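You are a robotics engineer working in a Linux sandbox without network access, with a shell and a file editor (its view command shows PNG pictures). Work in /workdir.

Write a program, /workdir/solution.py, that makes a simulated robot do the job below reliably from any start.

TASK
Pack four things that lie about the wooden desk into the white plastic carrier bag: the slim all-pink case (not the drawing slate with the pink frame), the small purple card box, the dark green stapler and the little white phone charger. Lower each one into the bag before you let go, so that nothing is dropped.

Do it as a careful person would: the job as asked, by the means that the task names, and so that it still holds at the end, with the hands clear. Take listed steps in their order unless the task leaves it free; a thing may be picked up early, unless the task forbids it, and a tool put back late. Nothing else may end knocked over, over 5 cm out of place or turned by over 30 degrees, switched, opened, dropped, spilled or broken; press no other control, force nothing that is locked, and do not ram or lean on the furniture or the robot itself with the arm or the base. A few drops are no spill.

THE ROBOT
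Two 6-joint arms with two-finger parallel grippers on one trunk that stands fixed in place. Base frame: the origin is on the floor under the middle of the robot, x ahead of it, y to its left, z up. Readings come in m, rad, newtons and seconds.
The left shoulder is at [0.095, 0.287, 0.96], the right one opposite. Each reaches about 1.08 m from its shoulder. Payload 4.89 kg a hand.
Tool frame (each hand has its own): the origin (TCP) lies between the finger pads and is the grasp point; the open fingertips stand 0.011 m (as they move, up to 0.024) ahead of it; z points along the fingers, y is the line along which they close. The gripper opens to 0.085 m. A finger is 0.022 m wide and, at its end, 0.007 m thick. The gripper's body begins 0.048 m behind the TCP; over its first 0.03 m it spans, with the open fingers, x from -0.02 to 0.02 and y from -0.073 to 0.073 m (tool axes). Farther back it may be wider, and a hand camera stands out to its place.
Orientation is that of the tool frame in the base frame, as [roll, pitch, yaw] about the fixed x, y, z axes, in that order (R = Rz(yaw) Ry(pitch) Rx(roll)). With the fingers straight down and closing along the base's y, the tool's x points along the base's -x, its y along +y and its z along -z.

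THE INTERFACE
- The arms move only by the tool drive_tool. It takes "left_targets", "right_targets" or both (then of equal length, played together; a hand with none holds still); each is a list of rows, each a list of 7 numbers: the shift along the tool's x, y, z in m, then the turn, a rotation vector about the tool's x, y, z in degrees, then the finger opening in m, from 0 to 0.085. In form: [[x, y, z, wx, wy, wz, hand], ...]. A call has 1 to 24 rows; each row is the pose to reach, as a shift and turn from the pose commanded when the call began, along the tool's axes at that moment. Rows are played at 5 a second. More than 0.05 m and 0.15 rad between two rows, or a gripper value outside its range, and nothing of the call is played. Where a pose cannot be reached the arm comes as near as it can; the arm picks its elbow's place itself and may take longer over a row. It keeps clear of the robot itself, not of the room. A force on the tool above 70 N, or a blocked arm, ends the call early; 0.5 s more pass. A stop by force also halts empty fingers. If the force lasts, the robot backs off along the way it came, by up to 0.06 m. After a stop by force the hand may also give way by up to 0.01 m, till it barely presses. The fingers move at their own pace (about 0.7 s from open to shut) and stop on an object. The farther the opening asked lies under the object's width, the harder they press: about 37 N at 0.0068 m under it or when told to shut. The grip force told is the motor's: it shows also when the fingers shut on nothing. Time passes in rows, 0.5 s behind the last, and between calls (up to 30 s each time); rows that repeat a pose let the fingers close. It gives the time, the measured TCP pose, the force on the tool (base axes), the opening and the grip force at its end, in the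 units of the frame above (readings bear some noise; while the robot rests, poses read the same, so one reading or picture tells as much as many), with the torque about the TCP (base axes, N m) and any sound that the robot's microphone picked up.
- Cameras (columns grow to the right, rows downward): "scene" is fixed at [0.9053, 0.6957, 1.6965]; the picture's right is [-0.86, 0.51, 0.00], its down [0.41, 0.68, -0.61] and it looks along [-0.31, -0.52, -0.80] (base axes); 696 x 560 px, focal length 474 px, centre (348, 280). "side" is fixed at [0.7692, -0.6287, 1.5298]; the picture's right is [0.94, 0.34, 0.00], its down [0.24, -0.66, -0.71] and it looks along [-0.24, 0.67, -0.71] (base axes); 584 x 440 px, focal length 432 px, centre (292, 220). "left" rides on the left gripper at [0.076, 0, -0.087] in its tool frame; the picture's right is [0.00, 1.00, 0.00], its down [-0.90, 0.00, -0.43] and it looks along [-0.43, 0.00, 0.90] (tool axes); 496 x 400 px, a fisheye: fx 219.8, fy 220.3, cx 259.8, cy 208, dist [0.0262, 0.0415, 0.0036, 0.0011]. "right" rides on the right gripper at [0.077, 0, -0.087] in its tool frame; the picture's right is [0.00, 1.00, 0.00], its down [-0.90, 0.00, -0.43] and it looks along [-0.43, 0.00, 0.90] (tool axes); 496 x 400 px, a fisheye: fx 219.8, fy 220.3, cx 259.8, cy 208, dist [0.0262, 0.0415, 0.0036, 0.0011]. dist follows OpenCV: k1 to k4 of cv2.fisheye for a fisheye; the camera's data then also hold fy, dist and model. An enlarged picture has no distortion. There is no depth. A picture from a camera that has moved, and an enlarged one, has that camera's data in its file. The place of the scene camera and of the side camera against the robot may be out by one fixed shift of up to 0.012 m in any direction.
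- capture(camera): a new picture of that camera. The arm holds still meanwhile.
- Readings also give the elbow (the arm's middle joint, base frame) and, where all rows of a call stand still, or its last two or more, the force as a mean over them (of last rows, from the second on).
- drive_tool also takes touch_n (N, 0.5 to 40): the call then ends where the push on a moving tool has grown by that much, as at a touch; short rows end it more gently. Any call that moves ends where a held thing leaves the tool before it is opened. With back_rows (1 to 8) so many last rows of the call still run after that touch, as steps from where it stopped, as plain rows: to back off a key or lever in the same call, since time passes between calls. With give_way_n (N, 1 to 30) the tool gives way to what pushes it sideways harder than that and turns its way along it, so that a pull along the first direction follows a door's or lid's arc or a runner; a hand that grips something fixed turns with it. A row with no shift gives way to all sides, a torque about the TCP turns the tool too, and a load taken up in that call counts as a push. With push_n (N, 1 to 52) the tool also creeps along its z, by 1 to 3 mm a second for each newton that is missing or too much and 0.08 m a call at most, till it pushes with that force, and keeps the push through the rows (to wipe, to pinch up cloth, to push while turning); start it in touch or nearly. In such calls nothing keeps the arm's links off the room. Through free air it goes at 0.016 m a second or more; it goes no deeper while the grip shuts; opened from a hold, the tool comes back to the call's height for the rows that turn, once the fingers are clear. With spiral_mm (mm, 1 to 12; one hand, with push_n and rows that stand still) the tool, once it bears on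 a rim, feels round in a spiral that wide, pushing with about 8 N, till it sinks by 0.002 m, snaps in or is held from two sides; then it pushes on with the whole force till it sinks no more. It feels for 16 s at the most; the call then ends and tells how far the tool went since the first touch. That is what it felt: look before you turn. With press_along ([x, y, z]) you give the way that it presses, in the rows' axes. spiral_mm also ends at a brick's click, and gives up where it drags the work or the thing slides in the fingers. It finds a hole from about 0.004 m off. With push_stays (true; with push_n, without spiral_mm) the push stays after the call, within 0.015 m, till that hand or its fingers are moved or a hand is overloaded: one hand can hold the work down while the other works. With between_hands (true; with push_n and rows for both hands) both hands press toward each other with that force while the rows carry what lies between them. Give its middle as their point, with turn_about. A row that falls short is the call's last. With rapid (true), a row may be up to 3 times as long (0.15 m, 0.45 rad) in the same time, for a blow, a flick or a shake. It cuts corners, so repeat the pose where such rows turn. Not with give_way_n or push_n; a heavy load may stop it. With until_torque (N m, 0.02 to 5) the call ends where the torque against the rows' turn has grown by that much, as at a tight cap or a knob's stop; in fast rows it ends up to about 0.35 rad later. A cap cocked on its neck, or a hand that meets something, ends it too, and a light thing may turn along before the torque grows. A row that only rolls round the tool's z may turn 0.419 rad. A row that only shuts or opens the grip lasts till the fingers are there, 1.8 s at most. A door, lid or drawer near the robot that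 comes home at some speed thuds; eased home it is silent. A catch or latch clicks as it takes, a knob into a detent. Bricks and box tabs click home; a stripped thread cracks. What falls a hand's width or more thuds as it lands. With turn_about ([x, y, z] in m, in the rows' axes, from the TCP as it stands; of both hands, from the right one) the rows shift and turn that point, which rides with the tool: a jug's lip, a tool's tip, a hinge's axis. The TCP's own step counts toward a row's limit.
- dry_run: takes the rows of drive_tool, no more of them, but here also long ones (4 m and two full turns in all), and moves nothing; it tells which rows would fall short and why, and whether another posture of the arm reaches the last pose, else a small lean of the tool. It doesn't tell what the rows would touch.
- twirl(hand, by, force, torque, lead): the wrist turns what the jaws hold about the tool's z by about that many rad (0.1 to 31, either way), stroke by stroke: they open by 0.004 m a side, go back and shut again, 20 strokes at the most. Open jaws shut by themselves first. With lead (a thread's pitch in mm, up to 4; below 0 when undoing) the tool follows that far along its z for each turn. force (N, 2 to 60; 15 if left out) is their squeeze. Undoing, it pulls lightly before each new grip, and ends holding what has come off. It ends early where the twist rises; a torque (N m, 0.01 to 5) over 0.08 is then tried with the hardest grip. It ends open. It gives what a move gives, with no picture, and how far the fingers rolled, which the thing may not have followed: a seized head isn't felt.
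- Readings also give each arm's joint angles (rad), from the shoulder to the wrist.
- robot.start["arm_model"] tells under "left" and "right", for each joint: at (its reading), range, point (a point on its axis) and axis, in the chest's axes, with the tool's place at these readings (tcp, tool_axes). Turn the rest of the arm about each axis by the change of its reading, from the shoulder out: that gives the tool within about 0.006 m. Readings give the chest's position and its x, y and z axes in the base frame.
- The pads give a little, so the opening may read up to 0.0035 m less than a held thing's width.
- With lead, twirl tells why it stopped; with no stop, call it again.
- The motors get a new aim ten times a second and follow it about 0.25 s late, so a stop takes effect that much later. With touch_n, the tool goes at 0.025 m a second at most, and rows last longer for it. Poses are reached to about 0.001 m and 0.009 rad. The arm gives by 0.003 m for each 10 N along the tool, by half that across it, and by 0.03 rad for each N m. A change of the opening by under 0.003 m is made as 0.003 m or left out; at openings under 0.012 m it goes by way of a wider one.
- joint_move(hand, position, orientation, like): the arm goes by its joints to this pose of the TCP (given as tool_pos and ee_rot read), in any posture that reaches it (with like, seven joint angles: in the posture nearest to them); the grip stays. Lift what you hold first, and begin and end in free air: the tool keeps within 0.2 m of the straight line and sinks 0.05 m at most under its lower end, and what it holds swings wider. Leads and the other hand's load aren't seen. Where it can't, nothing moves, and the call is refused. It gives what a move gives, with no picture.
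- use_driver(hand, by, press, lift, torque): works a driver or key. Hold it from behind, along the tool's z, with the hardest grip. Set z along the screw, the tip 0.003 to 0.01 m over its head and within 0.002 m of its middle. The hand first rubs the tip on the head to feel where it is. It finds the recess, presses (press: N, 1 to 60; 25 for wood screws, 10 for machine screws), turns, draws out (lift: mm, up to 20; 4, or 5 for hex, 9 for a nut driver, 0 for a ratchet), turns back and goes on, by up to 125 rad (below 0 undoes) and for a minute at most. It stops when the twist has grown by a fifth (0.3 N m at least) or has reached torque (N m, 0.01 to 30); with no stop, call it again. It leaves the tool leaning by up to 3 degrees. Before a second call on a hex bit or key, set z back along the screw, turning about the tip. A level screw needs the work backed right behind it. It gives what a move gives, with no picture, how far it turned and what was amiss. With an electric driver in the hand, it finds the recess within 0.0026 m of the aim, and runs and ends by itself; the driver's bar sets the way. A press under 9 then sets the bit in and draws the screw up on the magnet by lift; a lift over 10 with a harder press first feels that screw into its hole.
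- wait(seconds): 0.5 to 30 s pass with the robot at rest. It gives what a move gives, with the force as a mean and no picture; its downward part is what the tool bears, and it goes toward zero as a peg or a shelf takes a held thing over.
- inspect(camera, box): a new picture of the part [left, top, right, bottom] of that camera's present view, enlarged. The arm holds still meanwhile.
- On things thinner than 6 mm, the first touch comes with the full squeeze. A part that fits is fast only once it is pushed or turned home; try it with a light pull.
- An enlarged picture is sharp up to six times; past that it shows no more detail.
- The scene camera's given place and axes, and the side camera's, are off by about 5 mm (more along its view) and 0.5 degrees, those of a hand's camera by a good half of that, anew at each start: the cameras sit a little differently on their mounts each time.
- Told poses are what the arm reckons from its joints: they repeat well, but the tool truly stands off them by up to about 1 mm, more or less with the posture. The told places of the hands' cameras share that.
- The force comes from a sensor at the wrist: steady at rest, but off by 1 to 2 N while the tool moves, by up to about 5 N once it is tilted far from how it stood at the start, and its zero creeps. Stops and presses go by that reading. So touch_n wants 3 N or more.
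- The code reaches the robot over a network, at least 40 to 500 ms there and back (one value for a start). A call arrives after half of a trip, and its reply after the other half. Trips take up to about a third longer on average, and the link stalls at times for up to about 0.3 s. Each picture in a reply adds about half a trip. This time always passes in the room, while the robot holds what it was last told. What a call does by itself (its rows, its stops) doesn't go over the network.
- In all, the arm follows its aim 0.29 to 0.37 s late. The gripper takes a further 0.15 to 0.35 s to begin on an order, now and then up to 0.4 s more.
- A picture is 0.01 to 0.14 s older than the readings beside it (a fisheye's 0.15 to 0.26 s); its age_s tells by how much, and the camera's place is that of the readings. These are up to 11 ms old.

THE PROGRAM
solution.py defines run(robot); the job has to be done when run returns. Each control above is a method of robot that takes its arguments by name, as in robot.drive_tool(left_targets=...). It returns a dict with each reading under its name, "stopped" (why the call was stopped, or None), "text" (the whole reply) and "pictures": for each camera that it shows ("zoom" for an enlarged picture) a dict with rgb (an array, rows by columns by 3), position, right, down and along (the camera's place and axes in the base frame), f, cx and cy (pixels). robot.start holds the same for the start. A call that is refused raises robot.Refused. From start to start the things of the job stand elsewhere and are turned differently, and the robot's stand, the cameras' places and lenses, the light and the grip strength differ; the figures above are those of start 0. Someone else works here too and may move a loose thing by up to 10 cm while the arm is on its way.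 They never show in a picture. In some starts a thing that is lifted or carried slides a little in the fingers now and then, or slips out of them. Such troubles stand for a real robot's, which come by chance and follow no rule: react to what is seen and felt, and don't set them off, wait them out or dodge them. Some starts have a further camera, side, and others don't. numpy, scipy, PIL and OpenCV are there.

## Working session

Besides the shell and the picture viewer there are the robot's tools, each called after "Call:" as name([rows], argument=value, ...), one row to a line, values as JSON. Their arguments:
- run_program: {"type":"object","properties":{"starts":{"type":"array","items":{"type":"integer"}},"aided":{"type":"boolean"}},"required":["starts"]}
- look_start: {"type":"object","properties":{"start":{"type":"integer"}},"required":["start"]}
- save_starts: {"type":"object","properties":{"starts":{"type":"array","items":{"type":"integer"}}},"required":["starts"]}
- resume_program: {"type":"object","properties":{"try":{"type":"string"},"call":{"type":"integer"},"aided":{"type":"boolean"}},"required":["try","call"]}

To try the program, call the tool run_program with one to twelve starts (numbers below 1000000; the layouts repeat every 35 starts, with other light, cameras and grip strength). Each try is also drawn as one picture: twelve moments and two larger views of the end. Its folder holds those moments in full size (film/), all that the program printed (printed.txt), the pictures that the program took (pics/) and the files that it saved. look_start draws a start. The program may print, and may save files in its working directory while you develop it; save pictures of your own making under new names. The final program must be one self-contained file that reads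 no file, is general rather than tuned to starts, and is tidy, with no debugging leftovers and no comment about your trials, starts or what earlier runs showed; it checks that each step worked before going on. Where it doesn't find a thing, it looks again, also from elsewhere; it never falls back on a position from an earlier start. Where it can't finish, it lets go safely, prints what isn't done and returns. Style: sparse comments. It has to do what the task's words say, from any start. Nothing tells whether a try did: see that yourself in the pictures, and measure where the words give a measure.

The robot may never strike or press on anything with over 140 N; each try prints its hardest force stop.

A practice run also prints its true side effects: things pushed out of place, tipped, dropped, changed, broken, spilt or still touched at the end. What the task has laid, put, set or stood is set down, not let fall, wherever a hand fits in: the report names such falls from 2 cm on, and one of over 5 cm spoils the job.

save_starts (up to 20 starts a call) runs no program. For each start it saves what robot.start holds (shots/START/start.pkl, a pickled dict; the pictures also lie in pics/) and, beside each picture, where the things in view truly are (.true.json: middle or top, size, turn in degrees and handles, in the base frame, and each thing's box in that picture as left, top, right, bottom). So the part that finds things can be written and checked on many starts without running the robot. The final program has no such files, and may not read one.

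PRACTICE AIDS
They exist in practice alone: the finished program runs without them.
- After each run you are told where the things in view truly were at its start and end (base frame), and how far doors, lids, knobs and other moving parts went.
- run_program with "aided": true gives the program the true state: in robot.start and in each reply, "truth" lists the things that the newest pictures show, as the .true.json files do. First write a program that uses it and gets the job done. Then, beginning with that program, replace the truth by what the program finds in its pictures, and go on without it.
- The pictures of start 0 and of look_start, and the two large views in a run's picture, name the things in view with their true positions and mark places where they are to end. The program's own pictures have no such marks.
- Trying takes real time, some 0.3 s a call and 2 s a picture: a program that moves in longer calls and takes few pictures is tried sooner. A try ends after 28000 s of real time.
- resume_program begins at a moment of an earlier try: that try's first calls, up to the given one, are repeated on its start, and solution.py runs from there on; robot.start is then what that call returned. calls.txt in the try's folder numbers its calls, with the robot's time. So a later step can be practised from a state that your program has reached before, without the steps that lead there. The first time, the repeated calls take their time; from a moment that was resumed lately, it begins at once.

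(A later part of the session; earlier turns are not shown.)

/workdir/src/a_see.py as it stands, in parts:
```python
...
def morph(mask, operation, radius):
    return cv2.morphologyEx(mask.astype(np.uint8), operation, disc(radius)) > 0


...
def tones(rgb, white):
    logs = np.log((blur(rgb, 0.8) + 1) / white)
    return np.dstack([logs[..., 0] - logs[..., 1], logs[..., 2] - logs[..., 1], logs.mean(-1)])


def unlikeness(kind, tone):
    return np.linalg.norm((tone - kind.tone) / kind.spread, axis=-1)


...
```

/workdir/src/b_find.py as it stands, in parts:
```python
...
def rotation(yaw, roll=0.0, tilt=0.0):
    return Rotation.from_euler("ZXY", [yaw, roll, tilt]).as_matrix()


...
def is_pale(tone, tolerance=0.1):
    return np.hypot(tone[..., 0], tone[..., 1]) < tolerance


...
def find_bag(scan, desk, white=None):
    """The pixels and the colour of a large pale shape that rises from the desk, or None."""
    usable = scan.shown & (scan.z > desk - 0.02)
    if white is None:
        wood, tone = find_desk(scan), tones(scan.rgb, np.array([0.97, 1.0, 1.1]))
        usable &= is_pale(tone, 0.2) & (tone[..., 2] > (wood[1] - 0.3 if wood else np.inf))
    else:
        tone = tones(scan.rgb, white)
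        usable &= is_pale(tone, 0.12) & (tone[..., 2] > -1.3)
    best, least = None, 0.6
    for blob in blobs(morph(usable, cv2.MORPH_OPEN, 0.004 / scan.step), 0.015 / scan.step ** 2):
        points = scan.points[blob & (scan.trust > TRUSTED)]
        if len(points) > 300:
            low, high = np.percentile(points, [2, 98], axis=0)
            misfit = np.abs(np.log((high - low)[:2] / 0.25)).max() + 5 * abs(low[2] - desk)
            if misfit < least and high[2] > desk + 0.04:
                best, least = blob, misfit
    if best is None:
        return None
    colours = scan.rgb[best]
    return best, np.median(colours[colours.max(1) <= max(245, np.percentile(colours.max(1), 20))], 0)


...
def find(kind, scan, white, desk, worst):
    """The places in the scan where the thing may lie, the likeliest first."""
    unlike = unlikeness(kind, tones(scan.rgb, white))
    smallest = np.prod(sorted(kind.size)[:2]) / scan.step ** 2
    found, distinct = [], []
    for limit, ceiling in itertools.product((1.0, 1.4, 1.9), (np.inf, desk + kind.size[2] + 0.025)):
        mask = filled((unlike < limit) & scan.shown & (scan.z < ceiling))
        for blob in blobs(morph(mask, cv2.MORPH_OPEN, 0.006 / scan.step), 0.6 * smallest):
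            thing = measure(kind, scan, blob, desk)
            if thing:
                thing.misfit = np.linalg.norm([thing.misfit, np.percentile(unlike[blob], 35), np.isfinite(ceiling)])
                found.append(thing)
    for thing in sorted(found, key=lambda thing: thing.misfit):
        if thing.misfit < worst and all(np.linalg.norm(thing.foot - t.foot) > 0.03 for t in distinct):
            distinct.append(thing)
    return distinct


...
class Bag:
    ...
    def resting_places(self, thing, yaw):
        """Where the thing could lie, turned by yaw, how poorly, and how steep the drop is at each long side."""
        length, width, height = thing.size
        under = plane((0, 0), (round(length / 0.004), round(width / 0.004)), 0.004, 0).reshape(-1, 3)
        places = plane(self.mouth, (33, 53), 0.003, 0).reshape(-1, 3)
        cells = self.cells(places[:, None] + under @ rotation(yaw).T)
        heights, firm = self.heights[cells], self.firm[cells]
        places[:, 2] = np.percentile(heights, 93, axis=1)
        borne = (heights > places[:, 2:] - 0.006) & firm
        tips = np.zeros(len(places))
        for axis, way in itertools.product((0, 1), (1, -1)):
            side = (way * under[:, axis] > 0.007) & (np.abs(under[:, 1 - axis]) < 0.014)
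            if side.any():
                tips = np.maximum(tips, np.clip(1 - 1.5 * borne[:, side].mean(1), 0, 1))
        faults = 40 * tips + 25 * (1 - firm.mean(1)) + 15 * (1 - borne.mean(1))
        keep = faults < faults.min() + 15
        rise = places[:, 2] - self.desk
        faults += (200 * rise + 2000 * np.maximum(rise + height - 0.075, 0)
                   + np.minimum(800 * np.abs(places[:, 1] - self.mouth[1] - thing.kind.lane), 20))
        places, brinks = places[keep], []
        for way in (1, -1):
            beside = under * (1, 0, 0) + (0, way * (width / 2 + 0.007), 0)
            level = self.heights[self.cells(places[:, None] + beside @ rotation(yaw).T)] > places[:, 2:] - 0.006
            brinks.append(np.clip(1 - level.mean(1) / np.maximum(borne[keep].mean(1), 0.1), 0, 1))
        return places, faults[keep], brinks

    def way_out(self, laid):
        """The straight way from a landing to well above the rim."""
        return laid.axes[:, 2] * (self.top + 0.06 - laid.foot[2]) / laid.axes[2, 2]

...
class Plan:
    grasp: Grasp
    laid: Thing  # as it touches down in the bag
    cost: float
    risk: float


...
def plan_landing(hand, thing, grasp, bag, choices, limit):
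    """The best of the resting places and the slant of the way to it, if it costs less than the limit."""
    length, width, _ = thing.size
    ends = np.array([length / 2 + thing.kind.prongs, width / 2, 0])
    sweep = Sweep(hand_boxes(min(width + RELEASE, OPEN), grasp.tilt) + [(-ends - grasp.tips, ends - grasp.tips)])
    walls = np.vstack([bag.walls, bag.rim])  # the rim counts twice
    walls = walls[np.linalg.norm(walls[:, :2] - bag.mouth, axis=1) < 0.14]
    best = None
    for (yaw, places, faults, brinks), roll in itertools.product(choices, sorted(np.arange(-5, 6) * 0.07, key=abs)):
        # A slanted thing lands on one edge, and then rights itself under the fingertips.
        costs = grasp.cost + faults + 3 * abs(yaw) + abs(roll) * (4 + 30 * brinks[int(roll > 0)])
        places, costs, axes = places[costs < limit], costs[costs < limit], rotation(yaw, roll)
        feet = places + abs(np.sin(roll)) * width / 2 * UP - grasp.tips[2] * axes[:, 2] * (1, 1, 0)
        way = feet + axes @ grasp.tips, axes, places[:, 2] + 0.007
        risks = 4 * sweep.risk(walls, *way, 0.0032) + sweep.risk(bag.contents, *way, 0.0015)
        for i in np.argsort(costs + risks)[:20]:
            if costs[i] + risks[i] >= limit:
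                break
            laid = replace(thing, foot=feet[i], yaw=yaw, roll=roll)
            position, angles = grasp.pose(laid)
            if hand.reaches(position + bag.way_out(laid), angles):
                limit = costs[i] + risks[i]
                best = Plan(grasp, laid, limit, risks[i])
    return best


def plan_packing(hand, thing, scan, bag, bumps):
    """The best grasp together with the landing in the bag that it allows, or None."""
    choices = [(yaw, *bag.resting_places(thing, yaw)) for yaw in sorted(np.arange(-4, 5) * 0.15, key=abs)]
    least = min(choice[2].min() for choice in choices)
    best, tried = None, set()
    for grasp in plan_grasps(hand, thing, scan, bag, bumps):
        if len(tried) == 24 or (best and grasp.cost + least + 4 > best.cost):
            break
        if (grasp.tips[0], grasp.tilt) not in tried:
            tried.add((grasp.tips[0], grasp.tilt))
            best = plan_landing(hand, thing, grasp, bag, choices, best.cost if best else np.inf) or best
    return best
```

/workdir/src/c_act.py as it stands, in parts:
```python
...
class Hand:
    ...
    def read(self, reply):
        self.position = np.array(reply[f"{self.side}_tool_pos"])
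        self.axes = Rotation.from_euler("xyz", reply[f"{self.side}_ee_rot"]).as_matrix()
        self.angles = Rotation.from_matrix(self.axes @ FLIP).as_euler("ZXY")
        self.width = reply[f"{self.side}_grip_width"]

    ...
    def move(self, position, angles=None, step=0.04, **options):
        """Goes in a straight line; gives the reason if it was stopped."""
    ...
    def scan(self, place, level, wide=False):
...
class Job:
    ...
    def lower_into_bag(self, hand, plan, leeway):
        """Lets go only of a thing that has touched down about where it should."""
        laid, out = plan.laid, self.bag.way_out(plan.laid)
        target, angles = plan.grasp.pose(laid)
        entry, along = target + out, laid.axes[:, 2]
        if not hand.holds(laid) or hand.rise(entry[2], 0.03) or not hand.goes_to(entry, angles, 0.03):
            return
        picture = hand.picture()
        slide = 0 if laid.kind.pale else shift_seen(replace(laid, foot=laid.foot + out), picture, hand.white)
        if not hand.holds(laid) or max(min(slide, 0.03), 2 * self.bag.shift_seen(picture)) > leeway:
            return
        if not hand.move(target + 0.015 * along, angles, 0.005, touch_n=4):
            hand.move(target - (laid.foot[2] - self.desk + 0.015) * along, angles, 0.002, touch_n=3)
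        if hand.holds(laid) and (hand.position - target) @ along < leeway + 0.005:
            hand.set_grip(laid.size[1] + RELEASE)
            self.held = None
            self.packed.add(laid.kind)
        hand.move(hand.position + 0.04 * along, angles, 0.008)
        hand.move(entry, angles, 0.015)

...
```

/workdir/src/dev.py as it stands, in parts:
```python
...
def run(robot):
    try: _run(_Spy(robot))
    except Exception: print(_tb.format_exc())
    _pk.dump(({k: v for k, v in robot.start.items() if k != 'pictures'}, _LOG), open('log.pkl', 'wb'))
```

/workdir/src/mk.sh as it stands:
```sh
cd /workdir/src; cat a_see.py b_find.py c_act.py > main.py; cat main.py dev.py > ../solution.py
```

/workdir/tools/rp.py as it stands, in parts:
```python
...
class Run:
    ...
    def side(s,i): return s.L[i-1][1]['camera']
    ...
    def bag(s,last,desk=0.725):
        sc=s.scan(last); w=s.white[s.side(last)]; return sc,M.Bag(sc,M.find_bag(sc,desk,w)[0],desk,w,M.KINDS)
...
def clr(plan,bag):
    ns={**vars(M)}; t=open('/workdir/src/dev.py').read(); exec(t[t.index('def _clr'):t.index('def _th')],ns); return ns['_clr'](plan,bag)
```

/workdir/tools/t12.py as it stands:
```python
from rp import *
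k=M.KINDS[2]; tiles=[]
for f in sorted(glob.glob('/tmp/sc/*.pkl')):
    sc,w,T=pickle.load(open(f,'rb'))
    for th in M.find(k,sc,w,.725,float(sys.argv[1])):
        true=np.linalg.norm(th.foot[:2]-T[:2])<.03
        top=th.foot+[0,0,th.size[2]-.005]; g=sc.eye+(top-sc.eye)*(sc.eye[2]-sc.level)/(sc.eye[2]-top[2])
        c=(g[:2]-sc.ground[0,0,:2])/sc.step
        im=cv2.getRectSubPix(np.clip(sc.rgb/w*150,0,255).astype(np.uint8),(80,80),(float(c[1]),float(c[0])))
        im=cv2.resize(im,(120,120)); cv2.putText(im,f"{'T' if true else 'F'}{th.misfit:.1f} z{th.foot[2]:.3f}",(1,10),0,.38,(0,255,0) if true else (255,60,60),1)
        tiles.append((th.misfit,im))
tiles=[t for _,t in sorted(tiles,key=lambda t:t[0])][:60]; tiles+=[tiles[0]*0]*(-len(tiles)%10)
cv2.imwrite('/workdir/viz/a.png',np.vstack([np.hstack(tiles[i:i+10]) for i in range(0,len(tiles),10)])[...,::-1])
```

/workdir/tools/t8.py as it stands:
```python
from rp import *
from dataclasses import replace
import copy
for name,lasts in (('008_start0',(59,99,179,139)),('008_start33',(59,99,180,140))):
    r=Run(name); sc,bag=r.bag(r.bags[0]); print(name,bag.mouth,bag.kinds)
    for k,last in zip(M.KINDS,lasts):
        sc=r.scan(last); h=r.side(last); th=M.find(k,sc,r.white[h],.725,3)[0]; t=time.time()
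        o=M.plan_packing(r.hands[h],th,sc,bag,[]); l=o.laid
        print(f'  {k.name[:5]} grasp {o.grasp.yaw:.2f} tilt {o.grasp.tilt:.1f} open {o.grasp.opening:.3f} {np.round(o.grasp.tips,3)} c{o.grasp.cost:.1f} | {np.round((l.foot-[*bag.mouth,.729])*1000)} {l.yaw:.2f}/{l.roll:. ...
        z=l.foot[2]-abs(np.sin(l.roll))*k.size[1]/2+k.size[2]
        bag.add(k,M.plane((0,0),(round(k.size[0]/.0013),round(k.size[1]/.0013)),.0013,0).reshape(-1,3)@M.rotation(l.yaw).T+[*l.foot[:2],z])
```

View /workdir/viz/a.png

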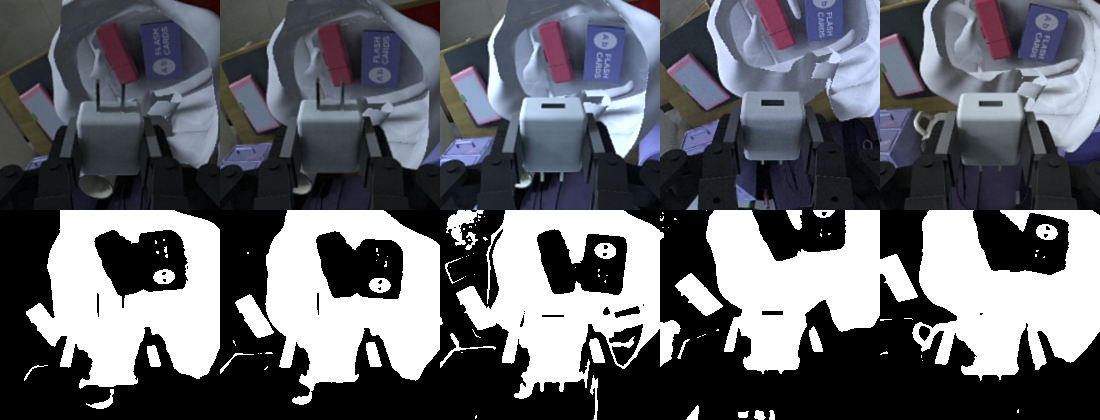

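```bash
cd /workdir && python - <<'E'
def rep(a,b):
    global s
    assert s.count(a)==1,a
    s=s.replace(a,b)
p='src/b_find.py'; s=open(p).read()
rep('''"""Where the thing could lie, turned by yaw, how poorly, and how steep the drop is at each long side."""''','''"""Where the thing could lie, turned by yaw, and how poorly it would lie there."""''')
a=s.index("        places, brinks = places[keep], []"); b=s.index("    def way_out")
s=s[:a]+"        return places[keep], faults[keep]\n\n"+s[b:]
rep("(yaw, places, faults, brinks)","(yaw, places, faults)")
rep('''        # A slanted thing lands on one edge, and then rights itself under the fingertips.
        costs = grasp.cost + faults + 3 * abs(yaw) + abs(roll) * (4 + 30 * brinks[int(roll > 0)])
        places, costs, axes = places[costs < limit], costs[costs < limit], rotation(yaw, roll)
''','''        costs = grasp.cost + faults + 3 * abs(yaw) + 4 * abs(roll)
        places, costs, axes = places[costs < limit], costs[costs < limit], rotation(yaw, roll)
        # A slanted thing lands on one edge, and then rights itself under the fingertips.
''')
rep("min(choice[2].min() for choice in choices)","min(faults.min() for _, _, faults in choices)")
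rep('''    unlike = unlikeness(kind, tones(scan.rgb, white))
    smallest''','''    tone = tones(scan.rgb, white)
    unlike, whitish = unlikeness(kind, tone), is_pale(tone, 0.12) & (tone[..., 2] > -1.3)
    smallest''')
rep('''            if thing:
                thing.misfit = np.linalg.norm([thing.misfit, np.percentile(unlike[blob], 35), np.isfinite(ceiling)])
                found.append(thing)
''','''            if not thing:
                continue
            doubts = [thing.misfit, np.percentile(unlike[blob], 35), np.isfinite(ceiling)]
            if kind.pale:  # handles and folds of film hang in the air or lie amid more white
                beside = morph(blob, cv2.MORPH_DILATE, 0.01 / scan.step) & ~morph(blob, cv2.MORPH_DILATE, 2)
                doubts += [max(thing.foot[2] - desk - 0.006, 0) / 0.012, max(whitish[beside].mean() - 0.3, 0) / 0.2]
            found.append(replace(thing, misfit=np.linalg.norm(doubts)))
''')
open(p,'w').write(s)
p='src/c_act.py'; s=open(p).read()
rep('''"""Lets go only of a thing that has touched down about where it should."""''','''"""Lets go only of a thing that has come down about where it should."""''')
rep('''        if not hand.move(target + 0.015 * along, angles, 0.005, touch_n=4):
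            hand.move(target - (laid.foot[2] - self.desk + 0.015) * along, angles, 0.002, touch_n=3)
''','''        # The floor is felt for. Another thing is not pressed, since it would slide on the film.
        end = 0.003 if plan.stacked else -0.02
        if not hand.move(target + 0.015 * along, angles, 0.005, touch_n=4):
            hand.move(target + end * along, angles, 0.002, touch_n=3)
''')
open(p,'w').write(s)
p='src/b_find.py'; s=open(p).read()
rep('''    laid: Thing  # as it touches down in the bag
''','''    laid: Thing  # as it touches down in the bag
    stacked: bool
''')
rep("best = Plan(grasp, laid, limit, risks[i])","best = Plan(grasp, laid, places[i, 2] > bag.desk + 0.012, limit, risks[i])")
open(p,'w').write(s)
E
sh src/mk.sh; cd tools; python t12.py 3.6; python t8.py
```

```text
008_start0 [0.60157599 0.02656618] set()
  card  grasp -0.30 tilt 0.0 open 0.076 [0.    0.    0.003] c0.1 | [30. 46. 10.] -0.30/0.35 cost 9.9 risk 6.0 {'wall': [18, 25, 35, 16, 14, 11], 'cont': [56, 77, 45, 43, 120, 37]} t7.1
  pink  grasp -1.57 tilt 0.1 open 0.055 [-0.03   0.     0.005] c4.9 | [ 15. -28.   4.] 0.15/-0.21 cost 16.1 risk 9.0 {'wall': [15, 11, 29, 24, 20, 9], 'cont': [13, 46, 55, 46, 99, 3]} t16.8
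  charg grasp 0.09 tilt -0.2 open 0.050 [0.    0.    0.005] c7.9 | [  0. -28.  24.] 0.15/-0.21 cost 17.0 risk 3.0 {'wall': [19, 16, 34, 50, 14, 20], 'cont': [95, 95, 94, 73, 164, 69]} t0.7
  stapl grasp -1.30 tilt 0.0 open 0.046 [0.    0.    0.018] c0.4 | [19. 39. 25.] -0.15/0.35 cost 26.5 risk 11.9 {'wall': [24, 21, 39, 38, 39, 9], 'cont': [48, 8, 49, 41, 94, 26]} t8.5
008_start33 [0.70260728 0.02355138] set()
  card  grasp -0.06 tilt 0.0 open 0.076 [0.    0.    0.003] c0.0 | [30. 46. 10.] -0.30/0.35 cost 9.6 risk 5.7 {'wall': [22, 24, 31, 15, 13, 11], 'cont': [23, 70, 38, 38, 100, 31]} t7.0
  pink  grasp -1.57 tilt 0.2 open 0.055 [-0.03   0.     0.005] c7.5 | [  9. -28.   4.] 0.15/-0.21 cost 17.0 risk 7.5 {'wall': [17, 9, 29, 24, 20, 12], 'cont': [12, 46, 32, 35, 99, 4]} t13.2
  charg grasp 0.08 tilt -0.2 open 0.050 [0.    0.    0.005] c8.8 | [  3. -28.  25.] 0.30/-0.28 cost 18.6 risk 3.0 {'wall': [18, 14, 26, 46, 14, 23], 'cont': [76, 83, 75, 57, 147, 53]} t1.1
  stapl grasp -1.43 tilt 0.0 open 0.046 [0.    0.    0.018] c0.3 | [19. 38. 24.] -0.15/0.28 cost 22.7 risk 8.5 {'wall': [18, 22, 29, 23, 36, 9], 'cont': [24, 8, 39, 29, 98, 26]} t4.6
```

View /workdir/viz/a.png

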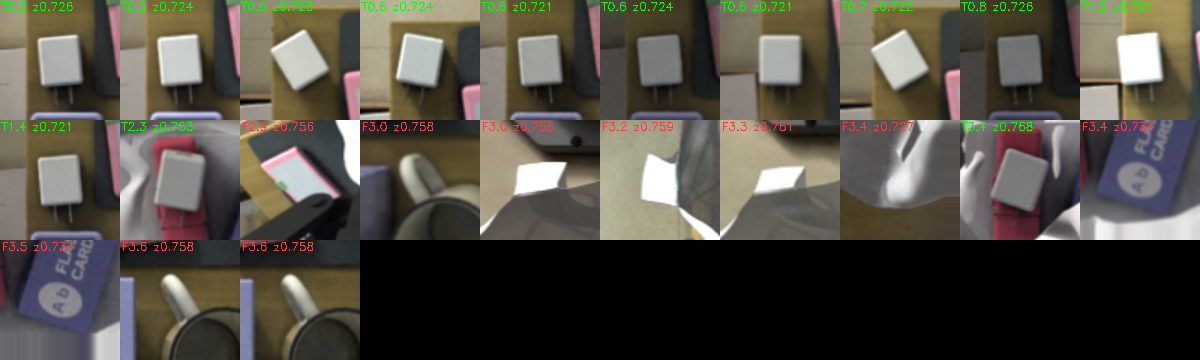

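```bash
cd /workdir && python - <<'E'
def rep(a,b):
    global s
    assert s.count(a)==1,a
    s=s.replace(a,b)
p='src/b_find.py'; s=open(p).read()
rep('''        costs = grasp.cost + faults + 3 * abs(yaw) + 4 * abs(roll)
        places, costs, axes = places[costs < limit], costs[costs < limit], rotation(yaw, roll)
''','''        stacked = places[:, 2] > bag.desk + 0.012
        costs = grasp.cost + faults + 3 * abs(yaw) + (4 + 8 * stacked) * abs(roll)
        places, stacked, costs = (values[costs < limit] for values in (places, stacked, costs))
        axes = rotation(yaw, roll)
''')
rep("Plan(grasp, laid, places[i, 2] > bag.desk + 0.012, limit, risks[i])","Plan(grasp, laid, stacked[i], limit, risks[i])")
open(p,'w').write(s)
p='src/dev.py'; s=open(p).read()
rep("    _pk.dump(","    print(' ' * 1900)\n    _pk.dump(")
open(p,'w').write(s)
E
sh src/mk.sh; cd tools; python t8.py | cut -c1-150; rm -rf /tmp/sc
```

```text
008_start0 [0.60157599 0.02656618] set()
  card  grasp -0.30 tilt 0.0 open 0.076 [0.    0.    0.003] c0.1 | [30. 46. 10.] -0.30/0.35 cost 9.9 risk 6.0 {'wall': [18, 25, 35, 16, 14, 11], 'cont
  pink  grasp -1.57 tilt 0.1 open 0.055 [-0.03   0.     0.005] c4.9 | [ 15. -28.   4.] 0.15/-0.21 cost 16.1 risk 9.0 {'wall': [15, 11, 29, 24, 20, 9],
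  charg grasp 0.09 tilt -0.2 open 0.050 [0.    0.    0.005] c7.9 | [  0. -28.  24.] 0.15/-0.21 cost 18.7 risk 3.0 {'wall': [19, 16, 34, 50, 14, 20], '
  stapl grasp -1.30 tilt 0.0 open 0.046 [0.    0.    0.018] c0.4 | [19. 38. 24.] -0.15/0.28 cost 28.8 risk 12.3 {'wall': [17, 25, 32, 34, 40, 8], 'con
008_start33 [0.70260728 0.02355138] set()
  card  grasp -0.06 tilt 0.0 open 0.076 [0.    0.    0.003] c0.0 | [30. 46. 10.] -0.30/0.35 cost 9.6 risk 5.7 {'wall': [22, 24, 31, 15, 13, 11], 'cont
  pink  grasp -1.57 tilt 0.2 open 0.055 [-0.03   0.     0.005] c7.5 | [  9. -28.   4.] 0.15/-0.21 cost 17.0 risk 7.5 {'wall': [17, 9, 29, 24, 20, 12],
  charg grasp 0.08 tilt -0.2 open 0.050 [0.    0.    0.005] c8.8 | [ -3. -28.  24.] 0.15/-0.21 cost 20.5 risk 4.0 {'wall': [18, 11, 29, 58, 15, 17], '
  stapl grasp -1.43 tilt 0.0 open 0.046 [0.    0.    0.018] c0.3 | [19. 38. 24.] -0.15/0.28 cost 24.9 risk 8.5 {'wall': [18, 22, 29, 23, 36, 9], 'cont
```

Call:
run_program(starts=[10,11,12,13,14,15], aided=true)

```text
start 10: the program ran to its end; ended at 461 s after 221 calls; force stops 0; side effects: none; picture: runs/011_start10/film.png
truly, at the start (base frame, m): toy harmonica case middle [0.578, -0.18, 0.738], turned -90.0 degrees; white carrier bag middle [0.646, 0.032, 0.778]; card box middle [0.705, 0.535, 0.76], turned 152.0 degrees; stapler middle [0.63, 0.37, 0.762], turned -90.0 degrees; phone charger middle [0.645, -0.281, 0.736], turned -71.0 degrees; green stapler arm middle [0.63, 0.367, 0.783], turned to -0.0 degrees (shut 0.0, open 6.0); drawing slate middle [0.665, -0.195, 0.733], turned -82.0 degrees; grey writing pad middle [0.65, -0.141, 0.726], turned -90.0 degrees; eraser middle [0.81, -0.255, 0.805], turned -75.0 degrees
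truly, at the end (base frame, m): toy harmonica case middle [0.612, -0.002, 0.74], turned -4.0 degrees; white carrier bag middle [0.645, 0.032, 0.776]; card box middle [0.632, 0.077, 0.74], turned 164.0 degrees; stapler middle [0.619, 0.066, 0.762], turned -160.0 degrees; phone charger middle [0.591, -0.002, 0.761], turned -118.0 degrees; laptop lid middle [0.711, 0.45, 0.747], turned to -0.0 degrees (shut 0.0, open 125.0); computer mouse middle [0.735, 0.365, 0.769], turned 70.0 degrees; laptop middle [0.715, 0.45, 0.733], turned -87.0 degrees; eraser middle [0.81, -0.255, 0.805], turned -75.0 degrees; upper mini drawer middle [0.844, -0.265, 0.812], slid to 0.0 (shut 0.0, open 0.105); drawing slate middle [0.665, -0.195, 0.733], turned -82.0 degrees; mini drawer chest middle [0.85, -0.265, 0.792], turned -90.0 degrees; eraser middle [0.81, -0.275, 0.742], turned -75.0 degrees; grey writing pad middle [0.65, -0.141, 0.726], turned -90.0 degrees; lower mini drawer middle [0.844, -0.265, 0.749], slid to 0.0 (shut 0.0, open 0.105); hair claw middle [0.72, -0.705, 0.777], turned -140.0 degrees
truly, parts that move: green stapler arm turns from 0 (shut) to 6 (open) degrees: -0 at the start, -0 to -0 on the way, -0 at the end; laptop lid turns from 0 (shut) to 125 (open) degrees: -0 at the start, -0 to -0 on the way, -0 at the end; upper mini drawer slides from 0 (shut) to 105 (open) mm: 0 at the start, 0 to 0 on the way, 0 at the end; lower mini drawer slides from 0 (shut) to 105 (open) mm: 0 at the start, 0 to 0 on the way, 0 at the end; torch button slides from 0 (shut) to 2 (open) mm: -0 at the start, -0 to -0 on the way, -0 at the end; top desk drawer slides from 0 (shut) to 292 (open) mm: 0 at the start, 0 to 0 on the way, 0 at the end
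xpected touch at [0.6201, 0.0597, 0.7932] TRUE [0.619, 0.066, 0.762] yaw -160.0 tilt 0 z [0.75, 0.774] 
[210-220 t=456 cpu=0.8] scan left eye [0.6, 0.029, 1.108] yaw -0.00 {}
[210-220 t=456 cpu=0.9] look_into_bag mouth [0.597, 0.025] top 0.917 walls 2321 contents 1100 seen ['card box', 'pink case', 'stapler'] TRUE [0.645, 0.032, 0.776] yaw None tilt None z 0.921 [[0.787, 0.014, 0.742], [0.687, 0.163, 0.778], [0.497, 0.095, 0.829], [0.629, -0.107, 0.801]]
[220-220 t=456 cpu=0.1] on_desk charger: [] TRUE [0.591, -0.002, 0.761] yaw -118.0 tilt 0 z [0.749, 0.772] 
All four things are in the bag.

start 11: the program ran to its end; ended at 330 s after 197 calls; force stops 0; side effects: none; picture: runs/011_start11/film.png
truly, at the start (base frame, m): toy harmonica case middle [0.578, -0.18, 0.738], turned -90.0 degrees; white carrier bag middle [0.646, 0.032, 0.778]; card box middle [0.776, 0.554, 0.76], turned 28.0 degrees; stapler middle [0.621, 0.349, 0.762], turned 97.0 degrees; phone charger middle [0.723, -0.269, 0.736], turned -85.0 degrees; green stapler arm middle [0.621, 0.352, 0.783], turned to -0.0 degrees (shut 0.0, open 6.0); computer mouse middle [0.735, 0.365, 0.769], turned 70.0 degrees; drawing slate middle [0.665, -0.195, 0.733], turned -82.0 degrees; grey writing pad middle [0.65, -0.141, 0.726], turned -90.0 degrees; eraser middle [0.81, -0.255, 0.805], turned -75.0 degrees; laptop lid middle [0.711, 0.45, 0.747], turned to -0.0 degrees (shut 0.0, open 125.0)
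truly, at the end (base frame, m): toy harmonica case middle [0.608, -0.002, 0.74], turned -11.0 degrees; white carrier bag middle [0.642, 0.035, 0.776]; card box middle [0.632, 0.087, 0.74], turned -20.0 degrees; stapler middle [0.611, 0.042, 0.749], turned 163.0 degrees; phone charger middle [0.589, -0.007, 0.761], turned -105.0 degrees; laptop lid middle [0.711, 0.45, 0.747], turned to -0.0 degrees (shut 0.0, open 125.0); computer mouse middle [0.735, 0.365, 0.769], turned 70.0 degrees; laptop middle [0.715, 0.45, 0.733], turned -87.0 degrees; eraser middle [0.81, -0.255, 0.805], turned -75.0 degrees; upper mini drawer middle [0.844, -0.265, 0.812], slid to 0.0 (shut 0.0, open 0.105); drawing slate middle [0.665, -0.195, 0.733], turned -82.0 degrees; eraser middle [0.81, -0.275, 0.742], turned -75.0 degrees; mini drawer chest middle [0.85, -0.265, 0.792], turned -90.0 degrees; grey writing pad middle [0.65, -0.141, 0.726], turned -90.0 degrees; lower mini drawer middle [0.844, -0.265, 0.749], slid to 0.0 (shut 0.0, open 0.105); hair claw middle [0.72, -0.705, 0.777], turned -140.0 degrees
truly, parts that move: green stapler arm turns from 0 (shut) to 6 (open) degrees: -0 at the start, -0 to -0 on the way, -0 at the end; laptop lid turns from 0 (shut) to 125 (open) degrees: -0 at the start, -0 to -0 on the way, -0 at the end; upper mini drawer slides from 0 (shut) to 105 (open) mm: 0 at the start, 0 to 0 on the way, 0 at the end; lower mini drawer slides from 0 (shut) to 105 (open) mm: 0 at the start, 0 to 0 on the way, 0 at the end; torch button slides from 0 (shut) to 2 (open) mm: -0 at the start, -0 to -0 on the way, -0 at the end; top desk drawer slides from 0 (shut) to 292 (open) mm: 0 at the start, 0 to 0 on the way, 0 at the end; keyboard tray slides from 0 (shut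) to 240 (open) mm: 0 at the start, 0 to 0 on the way, 0 at the end
xpected touch at [0.6105, 0.0521, 0.7915] TRUE [0.611, 0.042, 0.749] yaw 163.0 tilt 46 z [0.729, 0.768] 
[186-196 t=326 cpu=0.9] scan left eye [0.6, 0.025, 1.114] yaw -0.00 {}
[186-196 t=326 cpu=1.0] look_into_bag mouth [0.588, 0.03] top 0.917 walls 1881 contents 1431 seen ['card box', 'pink case', 'stapler'] TRUE [0.642, 0.035, 0.776] yaw None tilt None z 0.916 [[0.785, 0.014, 0.742], [0.688, 0.162, 0.782], [0.486, 0.109, 0.817], [0.567, -0.089, 0.764]]
[196-196 t=326 cpu=0.1] on_desk charger: [] TRUE [0.589, -0.007, 0.761] yaw -105.0 tilt 0 z [0.749, 0.772] 
All four things are in the bag.

start 12: the program ran to its end; ended at 396 s after 195 calls; force stops 0; side effects: none; picture: runs/011_start12/film.png
truly, at the start (base frame, m): toy harmonica case middle [0.628, -0.13, 0.738], turned -90.0 degrees; white carrier bag middle [0.696, 0.082, 0.778]; card box middle [0.695, 0.575, 0.76], turned -168.0 degrees; stapler middle [0.68, 0.42, 0.762], turned -90.0 degrees; phone charger middle [0.773, -0.219, 0.736], turned -85.0 degrees
truly, at the end (base frame, m): toy harmonica case middle [0.66, 0.048, 0.74], turned -10.0 degrees; white carrier bag middle [0.694, 0.082, 0.776]; card box middle [0.679, 0.12, 0.74], turned 164.0 degrees; stapler middle [0.666, 0.108, 0.762], turned -1.0 degrees; phone charger middle [0.654, 0.048, 0.761], turned -99.0 degrees; laptop lid middle [0.761, 0.5, 0.747], turned to -0.0 degrees (shut 0.0, open 125.0); computer mouse middle [0.785, 0.415, 0.769], turned 70.0 degrees; laptop middle [0.765, 0.5, 0.733], turned -87.0 degrees; drawing slate middle [0.715, -0.144, 0.733], turned -82.0 degrees; eraser middle [0.86, -0.205, 0.805], turned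 -75.0 degrees; upper mini drawer middle [0.894, -0.215, 0.812], slid to 0.0 (shut 0.0, open 0.105); grey writing pad middle [0.7, -0.09, 0.726], turned -90.0 degrees; eraser middle [0.86, -0.225, 0.742], turned -75.0 degrees; mini drawer chest middle [0.9, -0.215, 0.792], turned -90.0 degrees; lower mini drawer middle [0.894, -0.215, 0.749], slid to 0.0 (shut 0.0, open 0.105); hair claw middle [0.77, -0.655, 0.777], turned -140.0 degrees
truly, parts that move: green stapler arm turns from 0 (shut) to 6 (open) degrees: -0 at the start, -0 to -0 on the way, -0 at the end; laptop lid turns from 0 (shut) to 125 (open) degrees: -0 at the start, -0 to -0 on the way, -0 at the end; upper mini drawer slides from 0 (shut) to 105 (open) mm: 0 at the start, 0 to 0 on the way, 0 at the end; lower mini drawer slides from 0 (shut) to 105 (open) mm: 0 at the start, 0 to 0 on the way, 0 at the end; torch button slides from 0 (shut) to 2 (open) mm: -0 at the start, -0 to -0 on the way, -0 at the end; top desk drawer slides from 0 (shut) to 292 (open) mm: 0 at the start, 0 to 0 on the way, 0 at the end
rue expected touch at [0.6675, 0.1031, 0.7942] TRUE [0.666, 0.108, 0.762] yaw -1.0 tilt 0 z [0.75, 0.774] 
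[184-194 t=390 cpu=0.9] scan left eye [0.646, 0.075, 1.115] yaw 0.01 {}
[184-194 t=390 cpu=0.9] look_into_bag mouth [0.645, 0.077] top 0.919 walls 1706 contents 1121 seen ['pink case', 'card box', 'stapler'] TRUE [0.694, 0.082, 0.776] yaw None tilt None z 0.919 [[0.837, 0.063, 0.742], [0.738, 0.211, 0.78], [0.54, 0.151, 0.823], [0.621, -0.045, 0.764]]
[194-194 t=390 cpu=0.1] on_desk charger: [] TRUE [0.654, 0.048, 0.761] yaw -99.0 tilt 0 z [0.749, 0.772] 
All four things are in the bag.

start 13: the program ran to its end; ended at 363 s after 197 calls; force stops 0; side effects: none; picture: runs/011_start13/film.png
truly, at the start (base frame, m): toy harmonica case middle [0.628, -0.18, 0.738], turned -90.0 degrees; white carrier bag middle [0.696, 0.032, 0.778]; card box middle [0.7, 0.554, 0.76], turned 137.0 degrees; stapler middle [0.68, 0.37, 0.762], turned -90.0 degrees; phone charger middle [0.773, -0.269, 0.736], turned -85.0 degrees; green stapler arm middle [0.68, 0.367, 0.783], turned to -0.0 degrees (shut 0.0, open 6.0)
truly, at the end (base frame, m): toy harmonica case middle [0.655, -0.004, 0.74], turned -3.0 degrees; white carrier bag middle [0.693, 0.031, 0.776]; card box middle [0.68, 0.071, 0.74], turned 162.0 degrees; stapler middle [0.673, 0.063, 0.762], turned -160.0 degrees; phone charger middle [0.652, 0.001, 0.761], turned -108.0 degrees; laptop lid middle [0.761, 0.45, 0.747], turned to -0.0 degrees (shut 0.0, open 125.0); computer mouse middle [0.785, 0.365, 0.769], turned 70.0 degrees; laptop middle [0.765, 0.45, 0.733], turned -87.0 degrees; drawing slate middle [0.715, -0.195, 0.733], turned -82.0 degrees; eraser middle [0.86, -0.255, 0.805], turned -75.0 degrees; upper mini drawer middle [0.894, -0.265, 0.812], slid to 0.0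 (shut 0.0, open 0.105); grey writing pad middle [0.7, -0.141, 0.726], turned -90.0 degrees; eraser middle [0.86, -0.275, 0.742], turned -75.0 degrees; mini drawer chest middle [0.9, -0.265, 0.792], turned -90.0 degrees; lower mini drawer middle [0.894, -0.265, 0.749], slid to 0.0 (shut 0.0, open 0.105)
truly, parts that move: green stapler arm turns from 0 (shut) to 6 (open) degrees: -0 at the start, -0 to -0 on the way, -0 at the end; laptop lid turns from 0 (shut) to 125 (open) degrees: -0 at the start, -0 to -0 on the way, -0 at the end; upper mini drawer slides from 0 (shut) to 105 (open) mm: 0 at the start, 0 to 0 on the way, 0 at the end; lower mini drawer slides from 0 (shut) to 105 (open) mm: 0 at the start, 0 to 0 on the way, 0 at the end; torch button slides from 0 (shut) to 2 (open) mm: -0 at the start, -0 to -0 on the way, -0 at the end; top desk drawer slides from 0 (shut) to 292 (open) mm: 0 at the start, 0 to 0 on the way, 0 at the end
xpected touch at [0.6597, 0.0553, 0.7933] TRUE [0.673, 0.063, 0.762] yaw -160.0 tilt 0 z [0.75, 0.774] 
[186-196 t=358 cpu=0.8] scan left eye [0.646, 0.032, 1.122] yaw -0.00 {}
[186-196 t=358 cpu=0.9] look_into_bag mouth [0.65, 0.029] top 0.920 walls 2164 contents 1123 seen ['pink case', 'card box', 'stapler'] TRUE [0.693, 0.031, 0.776] yaw None tilt None z 0.921 [[0.835, 0.012, 0.743], [0.738, 0.161, 0.779], [0.545, 0.099, 0.823], [0.619, -0.095, 0.763]]
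[196-196 t=358 cpu=0.1] on_desk charger: [] TRUE [0.652, 0.001, 0.761] yaw -108.0 tilt 0 z [0.749, 0.772] 
All four things are in the bag.

start 14: the program ran to its end; ended at 382 s after 196 calls; force stops 0; side effects: none; picture: runs/011_start14/film.png
truly, at the start (base frame, m): toy harmonica case middle [0.578, -0.18, 0.738], turned -90.0 degrees; white carrier bag middle [0.646, 0.032, 0.778]; card box middle [0.695, 0.531, 0.76], turned 44.0 degrees; stapler middle [0.617, 0.318, 0.762], turned 89.0 degrees; phone charger middle [0.715, -0.28, 0.736], turned -116.0 degrees; green stapler arm middle [0.617, 0.321, 0.783], turned to -0.0 degrees (shut 0.0, open 6.0); computer mouse middle [0.735, 0.365, 0.769], turned 70.0 degrees; grey writing pad middle [0.65, -0.141, 0.726], turned -90.0 degrees; drawing slate middle [0.665, -0.195, 0.733], turned -82.0 degrees; laptop lid middle [0.711, 0.45, 0.747], turned to -0.0 degrees (shut 0.0, open 125.0); laptop middle [0.715, 0.45, 0.733], turned -87.0 degrees
truly, at the end (base frame, m): toy harmonica case middle [0.61, 0.0, 0.74], turned -1.0 degrees; white carrier bag middle [0.642, 0.032, 0.775]; card box middle [0.63, 0.069, 0.74], turned -16.0 degrees; stapler middle [0.623, 0.066, 0.762], turned 25.0 degrees; phone charger middle [0.593, -0.003, 0.761], turned -108.0 degrees; laptop lid middle [0.711, 0.45, 0.747], turned to -0.0 degrees (shut 0.0, open 125.0); computer mouse middle [0.735, 0.365, 0.769], turned 70.0 degrees; laptop middle [0.715, 0.45, 0.733], turned -87.0 degrees; eraser middle [0.81, -0.255, 0.805], turned -75.0 degrees; upper mini drawer middle [0.844, -0.265, 0.812], slid to 0.0 (shut 0.0, open 0.105); drawing slate middle [0.665, -0.195, 0.733], turned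 -82.0 degrees; mini drawer chest middle [0.85, -0.265, 0.792], turned -90.0 degrees; eraser middle [0.81, -0.275, 0.742], turned -75.0 degrees; grey writing pad middle [0.65, -0.141, 0.726], turned -90.0 degrees; lower mini drawer middle [0.844, -0.265, 0.749], slid to 0.0 (shut 0.0, open 0.105); hair claw middle [0.72, -0.705, 0.777], turned -140.0 degrees
truly, parts that move: green stapler arm turns from 0 (shut) to 6 (open) degrees: -0 at the start, -0 to -0 on the way, -0 at the end; laptop lid turns from 0 (shut) to 125 (open) degrees: -0 at the start, -0 to -0 on the way, -0 at the end; upper mini drawer slides from 0 (shut) to 105 (open) mm: 0 at the start, 0 to 0 on the way, 0 at the end; lower mini drawer slides from 0 (shut) to 105 (open) mm: 0 at the start, 0 to 0 on the way, 0 at the end; torch button slides from 0 (shut) to 2 (open) mm: -0 at the start, -0 to -0 on the way, -0 at the end; top desk drawer slides from 0 (shut) to 292 (open) mm: 0 at the start, 0 to 0 on the way, 0 at the end
 expected touch at [0.6162, 0.0566, 0.792] TRUE [0.623, 0.066, 0.762] yaw 25.0 tilt 0 z [0.75, 0.774] 
[185-195 t=377 cpu=0.8] scan left eye [0.592, 0.023, 1.114] yaw -0.00 {}
[185-195 t=377 cpu=0.9] look_into_bag mouth [0.589, 0.022] top 0.909 walls 2474 contents 1089 seen ['pink case', 'stapler', 'card box'] TRUE [0.642, 0.032, 0.775] yaw None tilt None z 0.912 [[0.785, 0.012, 0.743], [0.69, 0.164, 0.778], [0.489, 0.101, 0.821], [0.569, -0.094, 0.763]]
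[195-195 t=377 cpu=0.1] on_desk charger: [] TRUE [0.593, -0.003, 0.761] yaw -108.0 tilt 0 z [0.749, 0.772] 
All four things are in the bag.

start 15: the program ran to its end; ended at 372 s after 212 calls; force stops 0; side effects: none; picture: runs/011_start15/film.png
truly, at the start (base frame, m): toy harmonica case middle [0.628, -0.13, 0.738], turned -90.0 degrees; white carrier bag middle [0.696, 0.082, 0.778]; card box middle [0.734, 0.606, 0.76], turned 72.0 degrees; stapler middle [0.683, 0.383, 0.762], turned 86.0 degrees; phone charger middle [0.773, -0.219, 0.736], turned -85.0 degrees
truly, at the end (base frame, m): toy harmonica case middle [0.663, 0.048, 0.74], turned 6.0 degrees; white carrier bag middle [0.695, 0.082, 0.776]; card box middle [0.683, 0.127, 0.74], turned -14.0 degrees; stapler middle [0.669, 0.117, 0.762], turned 24.0 degrees; phone charger middle [0.659, 0.048, 0.761], turned -99.0 degrees; laptop lid middle [0.761, 0.5, 0.747], turned to -0.0 degrees (shut 0.0, open 125.0); computer mouse middle [0.785, 0.415, 0.769], turned 70.0 degrees; laptop middle [0.765, 0.5, 0.733], turned -87.0 degrees; drawing slate middle [0.715, -0.145, 0.733], turned -82.0 degrees; eraser middle [0.86, -0.205, 0.805], turned -75.0 degrees; upper mini drawer middle [0.894, -0.215, 0.812], slid to 0.0 (shut 0.0, open 0.105); grey writing pad middle [0.7, -0.091, 0.726], turned -90.0 degrees; eraser middle [0.86, -0.225, 0.742], turned -75.0 degrees; mini drawer chest middle [0.9, -0.215, 0.792], turned -90.0 degrees; hair claw middle [0.77, -0.655, 0.777], turned -140.0 degrees; lower mini drawer middle [0.894, -0.215, 0.749], slid to 0.0 (shut 0.0, open 0.105)
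truly, parts that move: green stapler arm turns from 0 (shut) to 6 (open) degrees: -0 at the start, -0 to -0 on the way, -0 at the end; laptop lid turns from 0 (shut) to 125 (open) degrees: -0 at the start, -0 to -0 on the way, -0 at the end; upper mini drawer slides from 0 (shut) to 105 (open) mm: 0 at the start, 0 to 0 on the way, 0 at the end; lower mini drawer slides from 0 (shut) to 105 (open) mm: 0 at the start, 0 to 0 on the way, 0 at the end; torch button slides from 0 (shut) to 2 (open) mm: -0 at the start, -0 to -0 on the way, -0 at the end; top desk drawer slides from 0 (shut) to 292 (open) mm: 0 at the start, 0 to 0 on the way, 0 at the end
ue expected touch at [0.6691, 0.1094, 0.7953] TRUE [0.669, 0.117, 0.762] yaw 24.0 tilt 0 z [0.75, 0.774] 
[201-211 t=368 cpu=0.9] scan left eye [0.648, 0.075, 1.118] yaw 0.00 {}
[201-211 t=368 cpu=0.9] look_into_bag mouth [0.648, 0.071] top 0.920 walls 2271 contents 1060 seen ['stapler', 'pink case', 'card box'] TRUE [0.695, 0.082, 0.776] yaw None tilt None z 0.921 [[0.837, 0.065, 0.743], [0.737, 0.214, 0.777], [0.536, 0.047, 0.787], [0.68, -0.059, 0.799]]
[211-211 t=368 cpu=0.1] on_desk charger: [] TRUE [0.659, 0.048, 0.761] yaw -99.0 tilt 0 z [0.749, 0.772] 
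All four things are in the bag.
```

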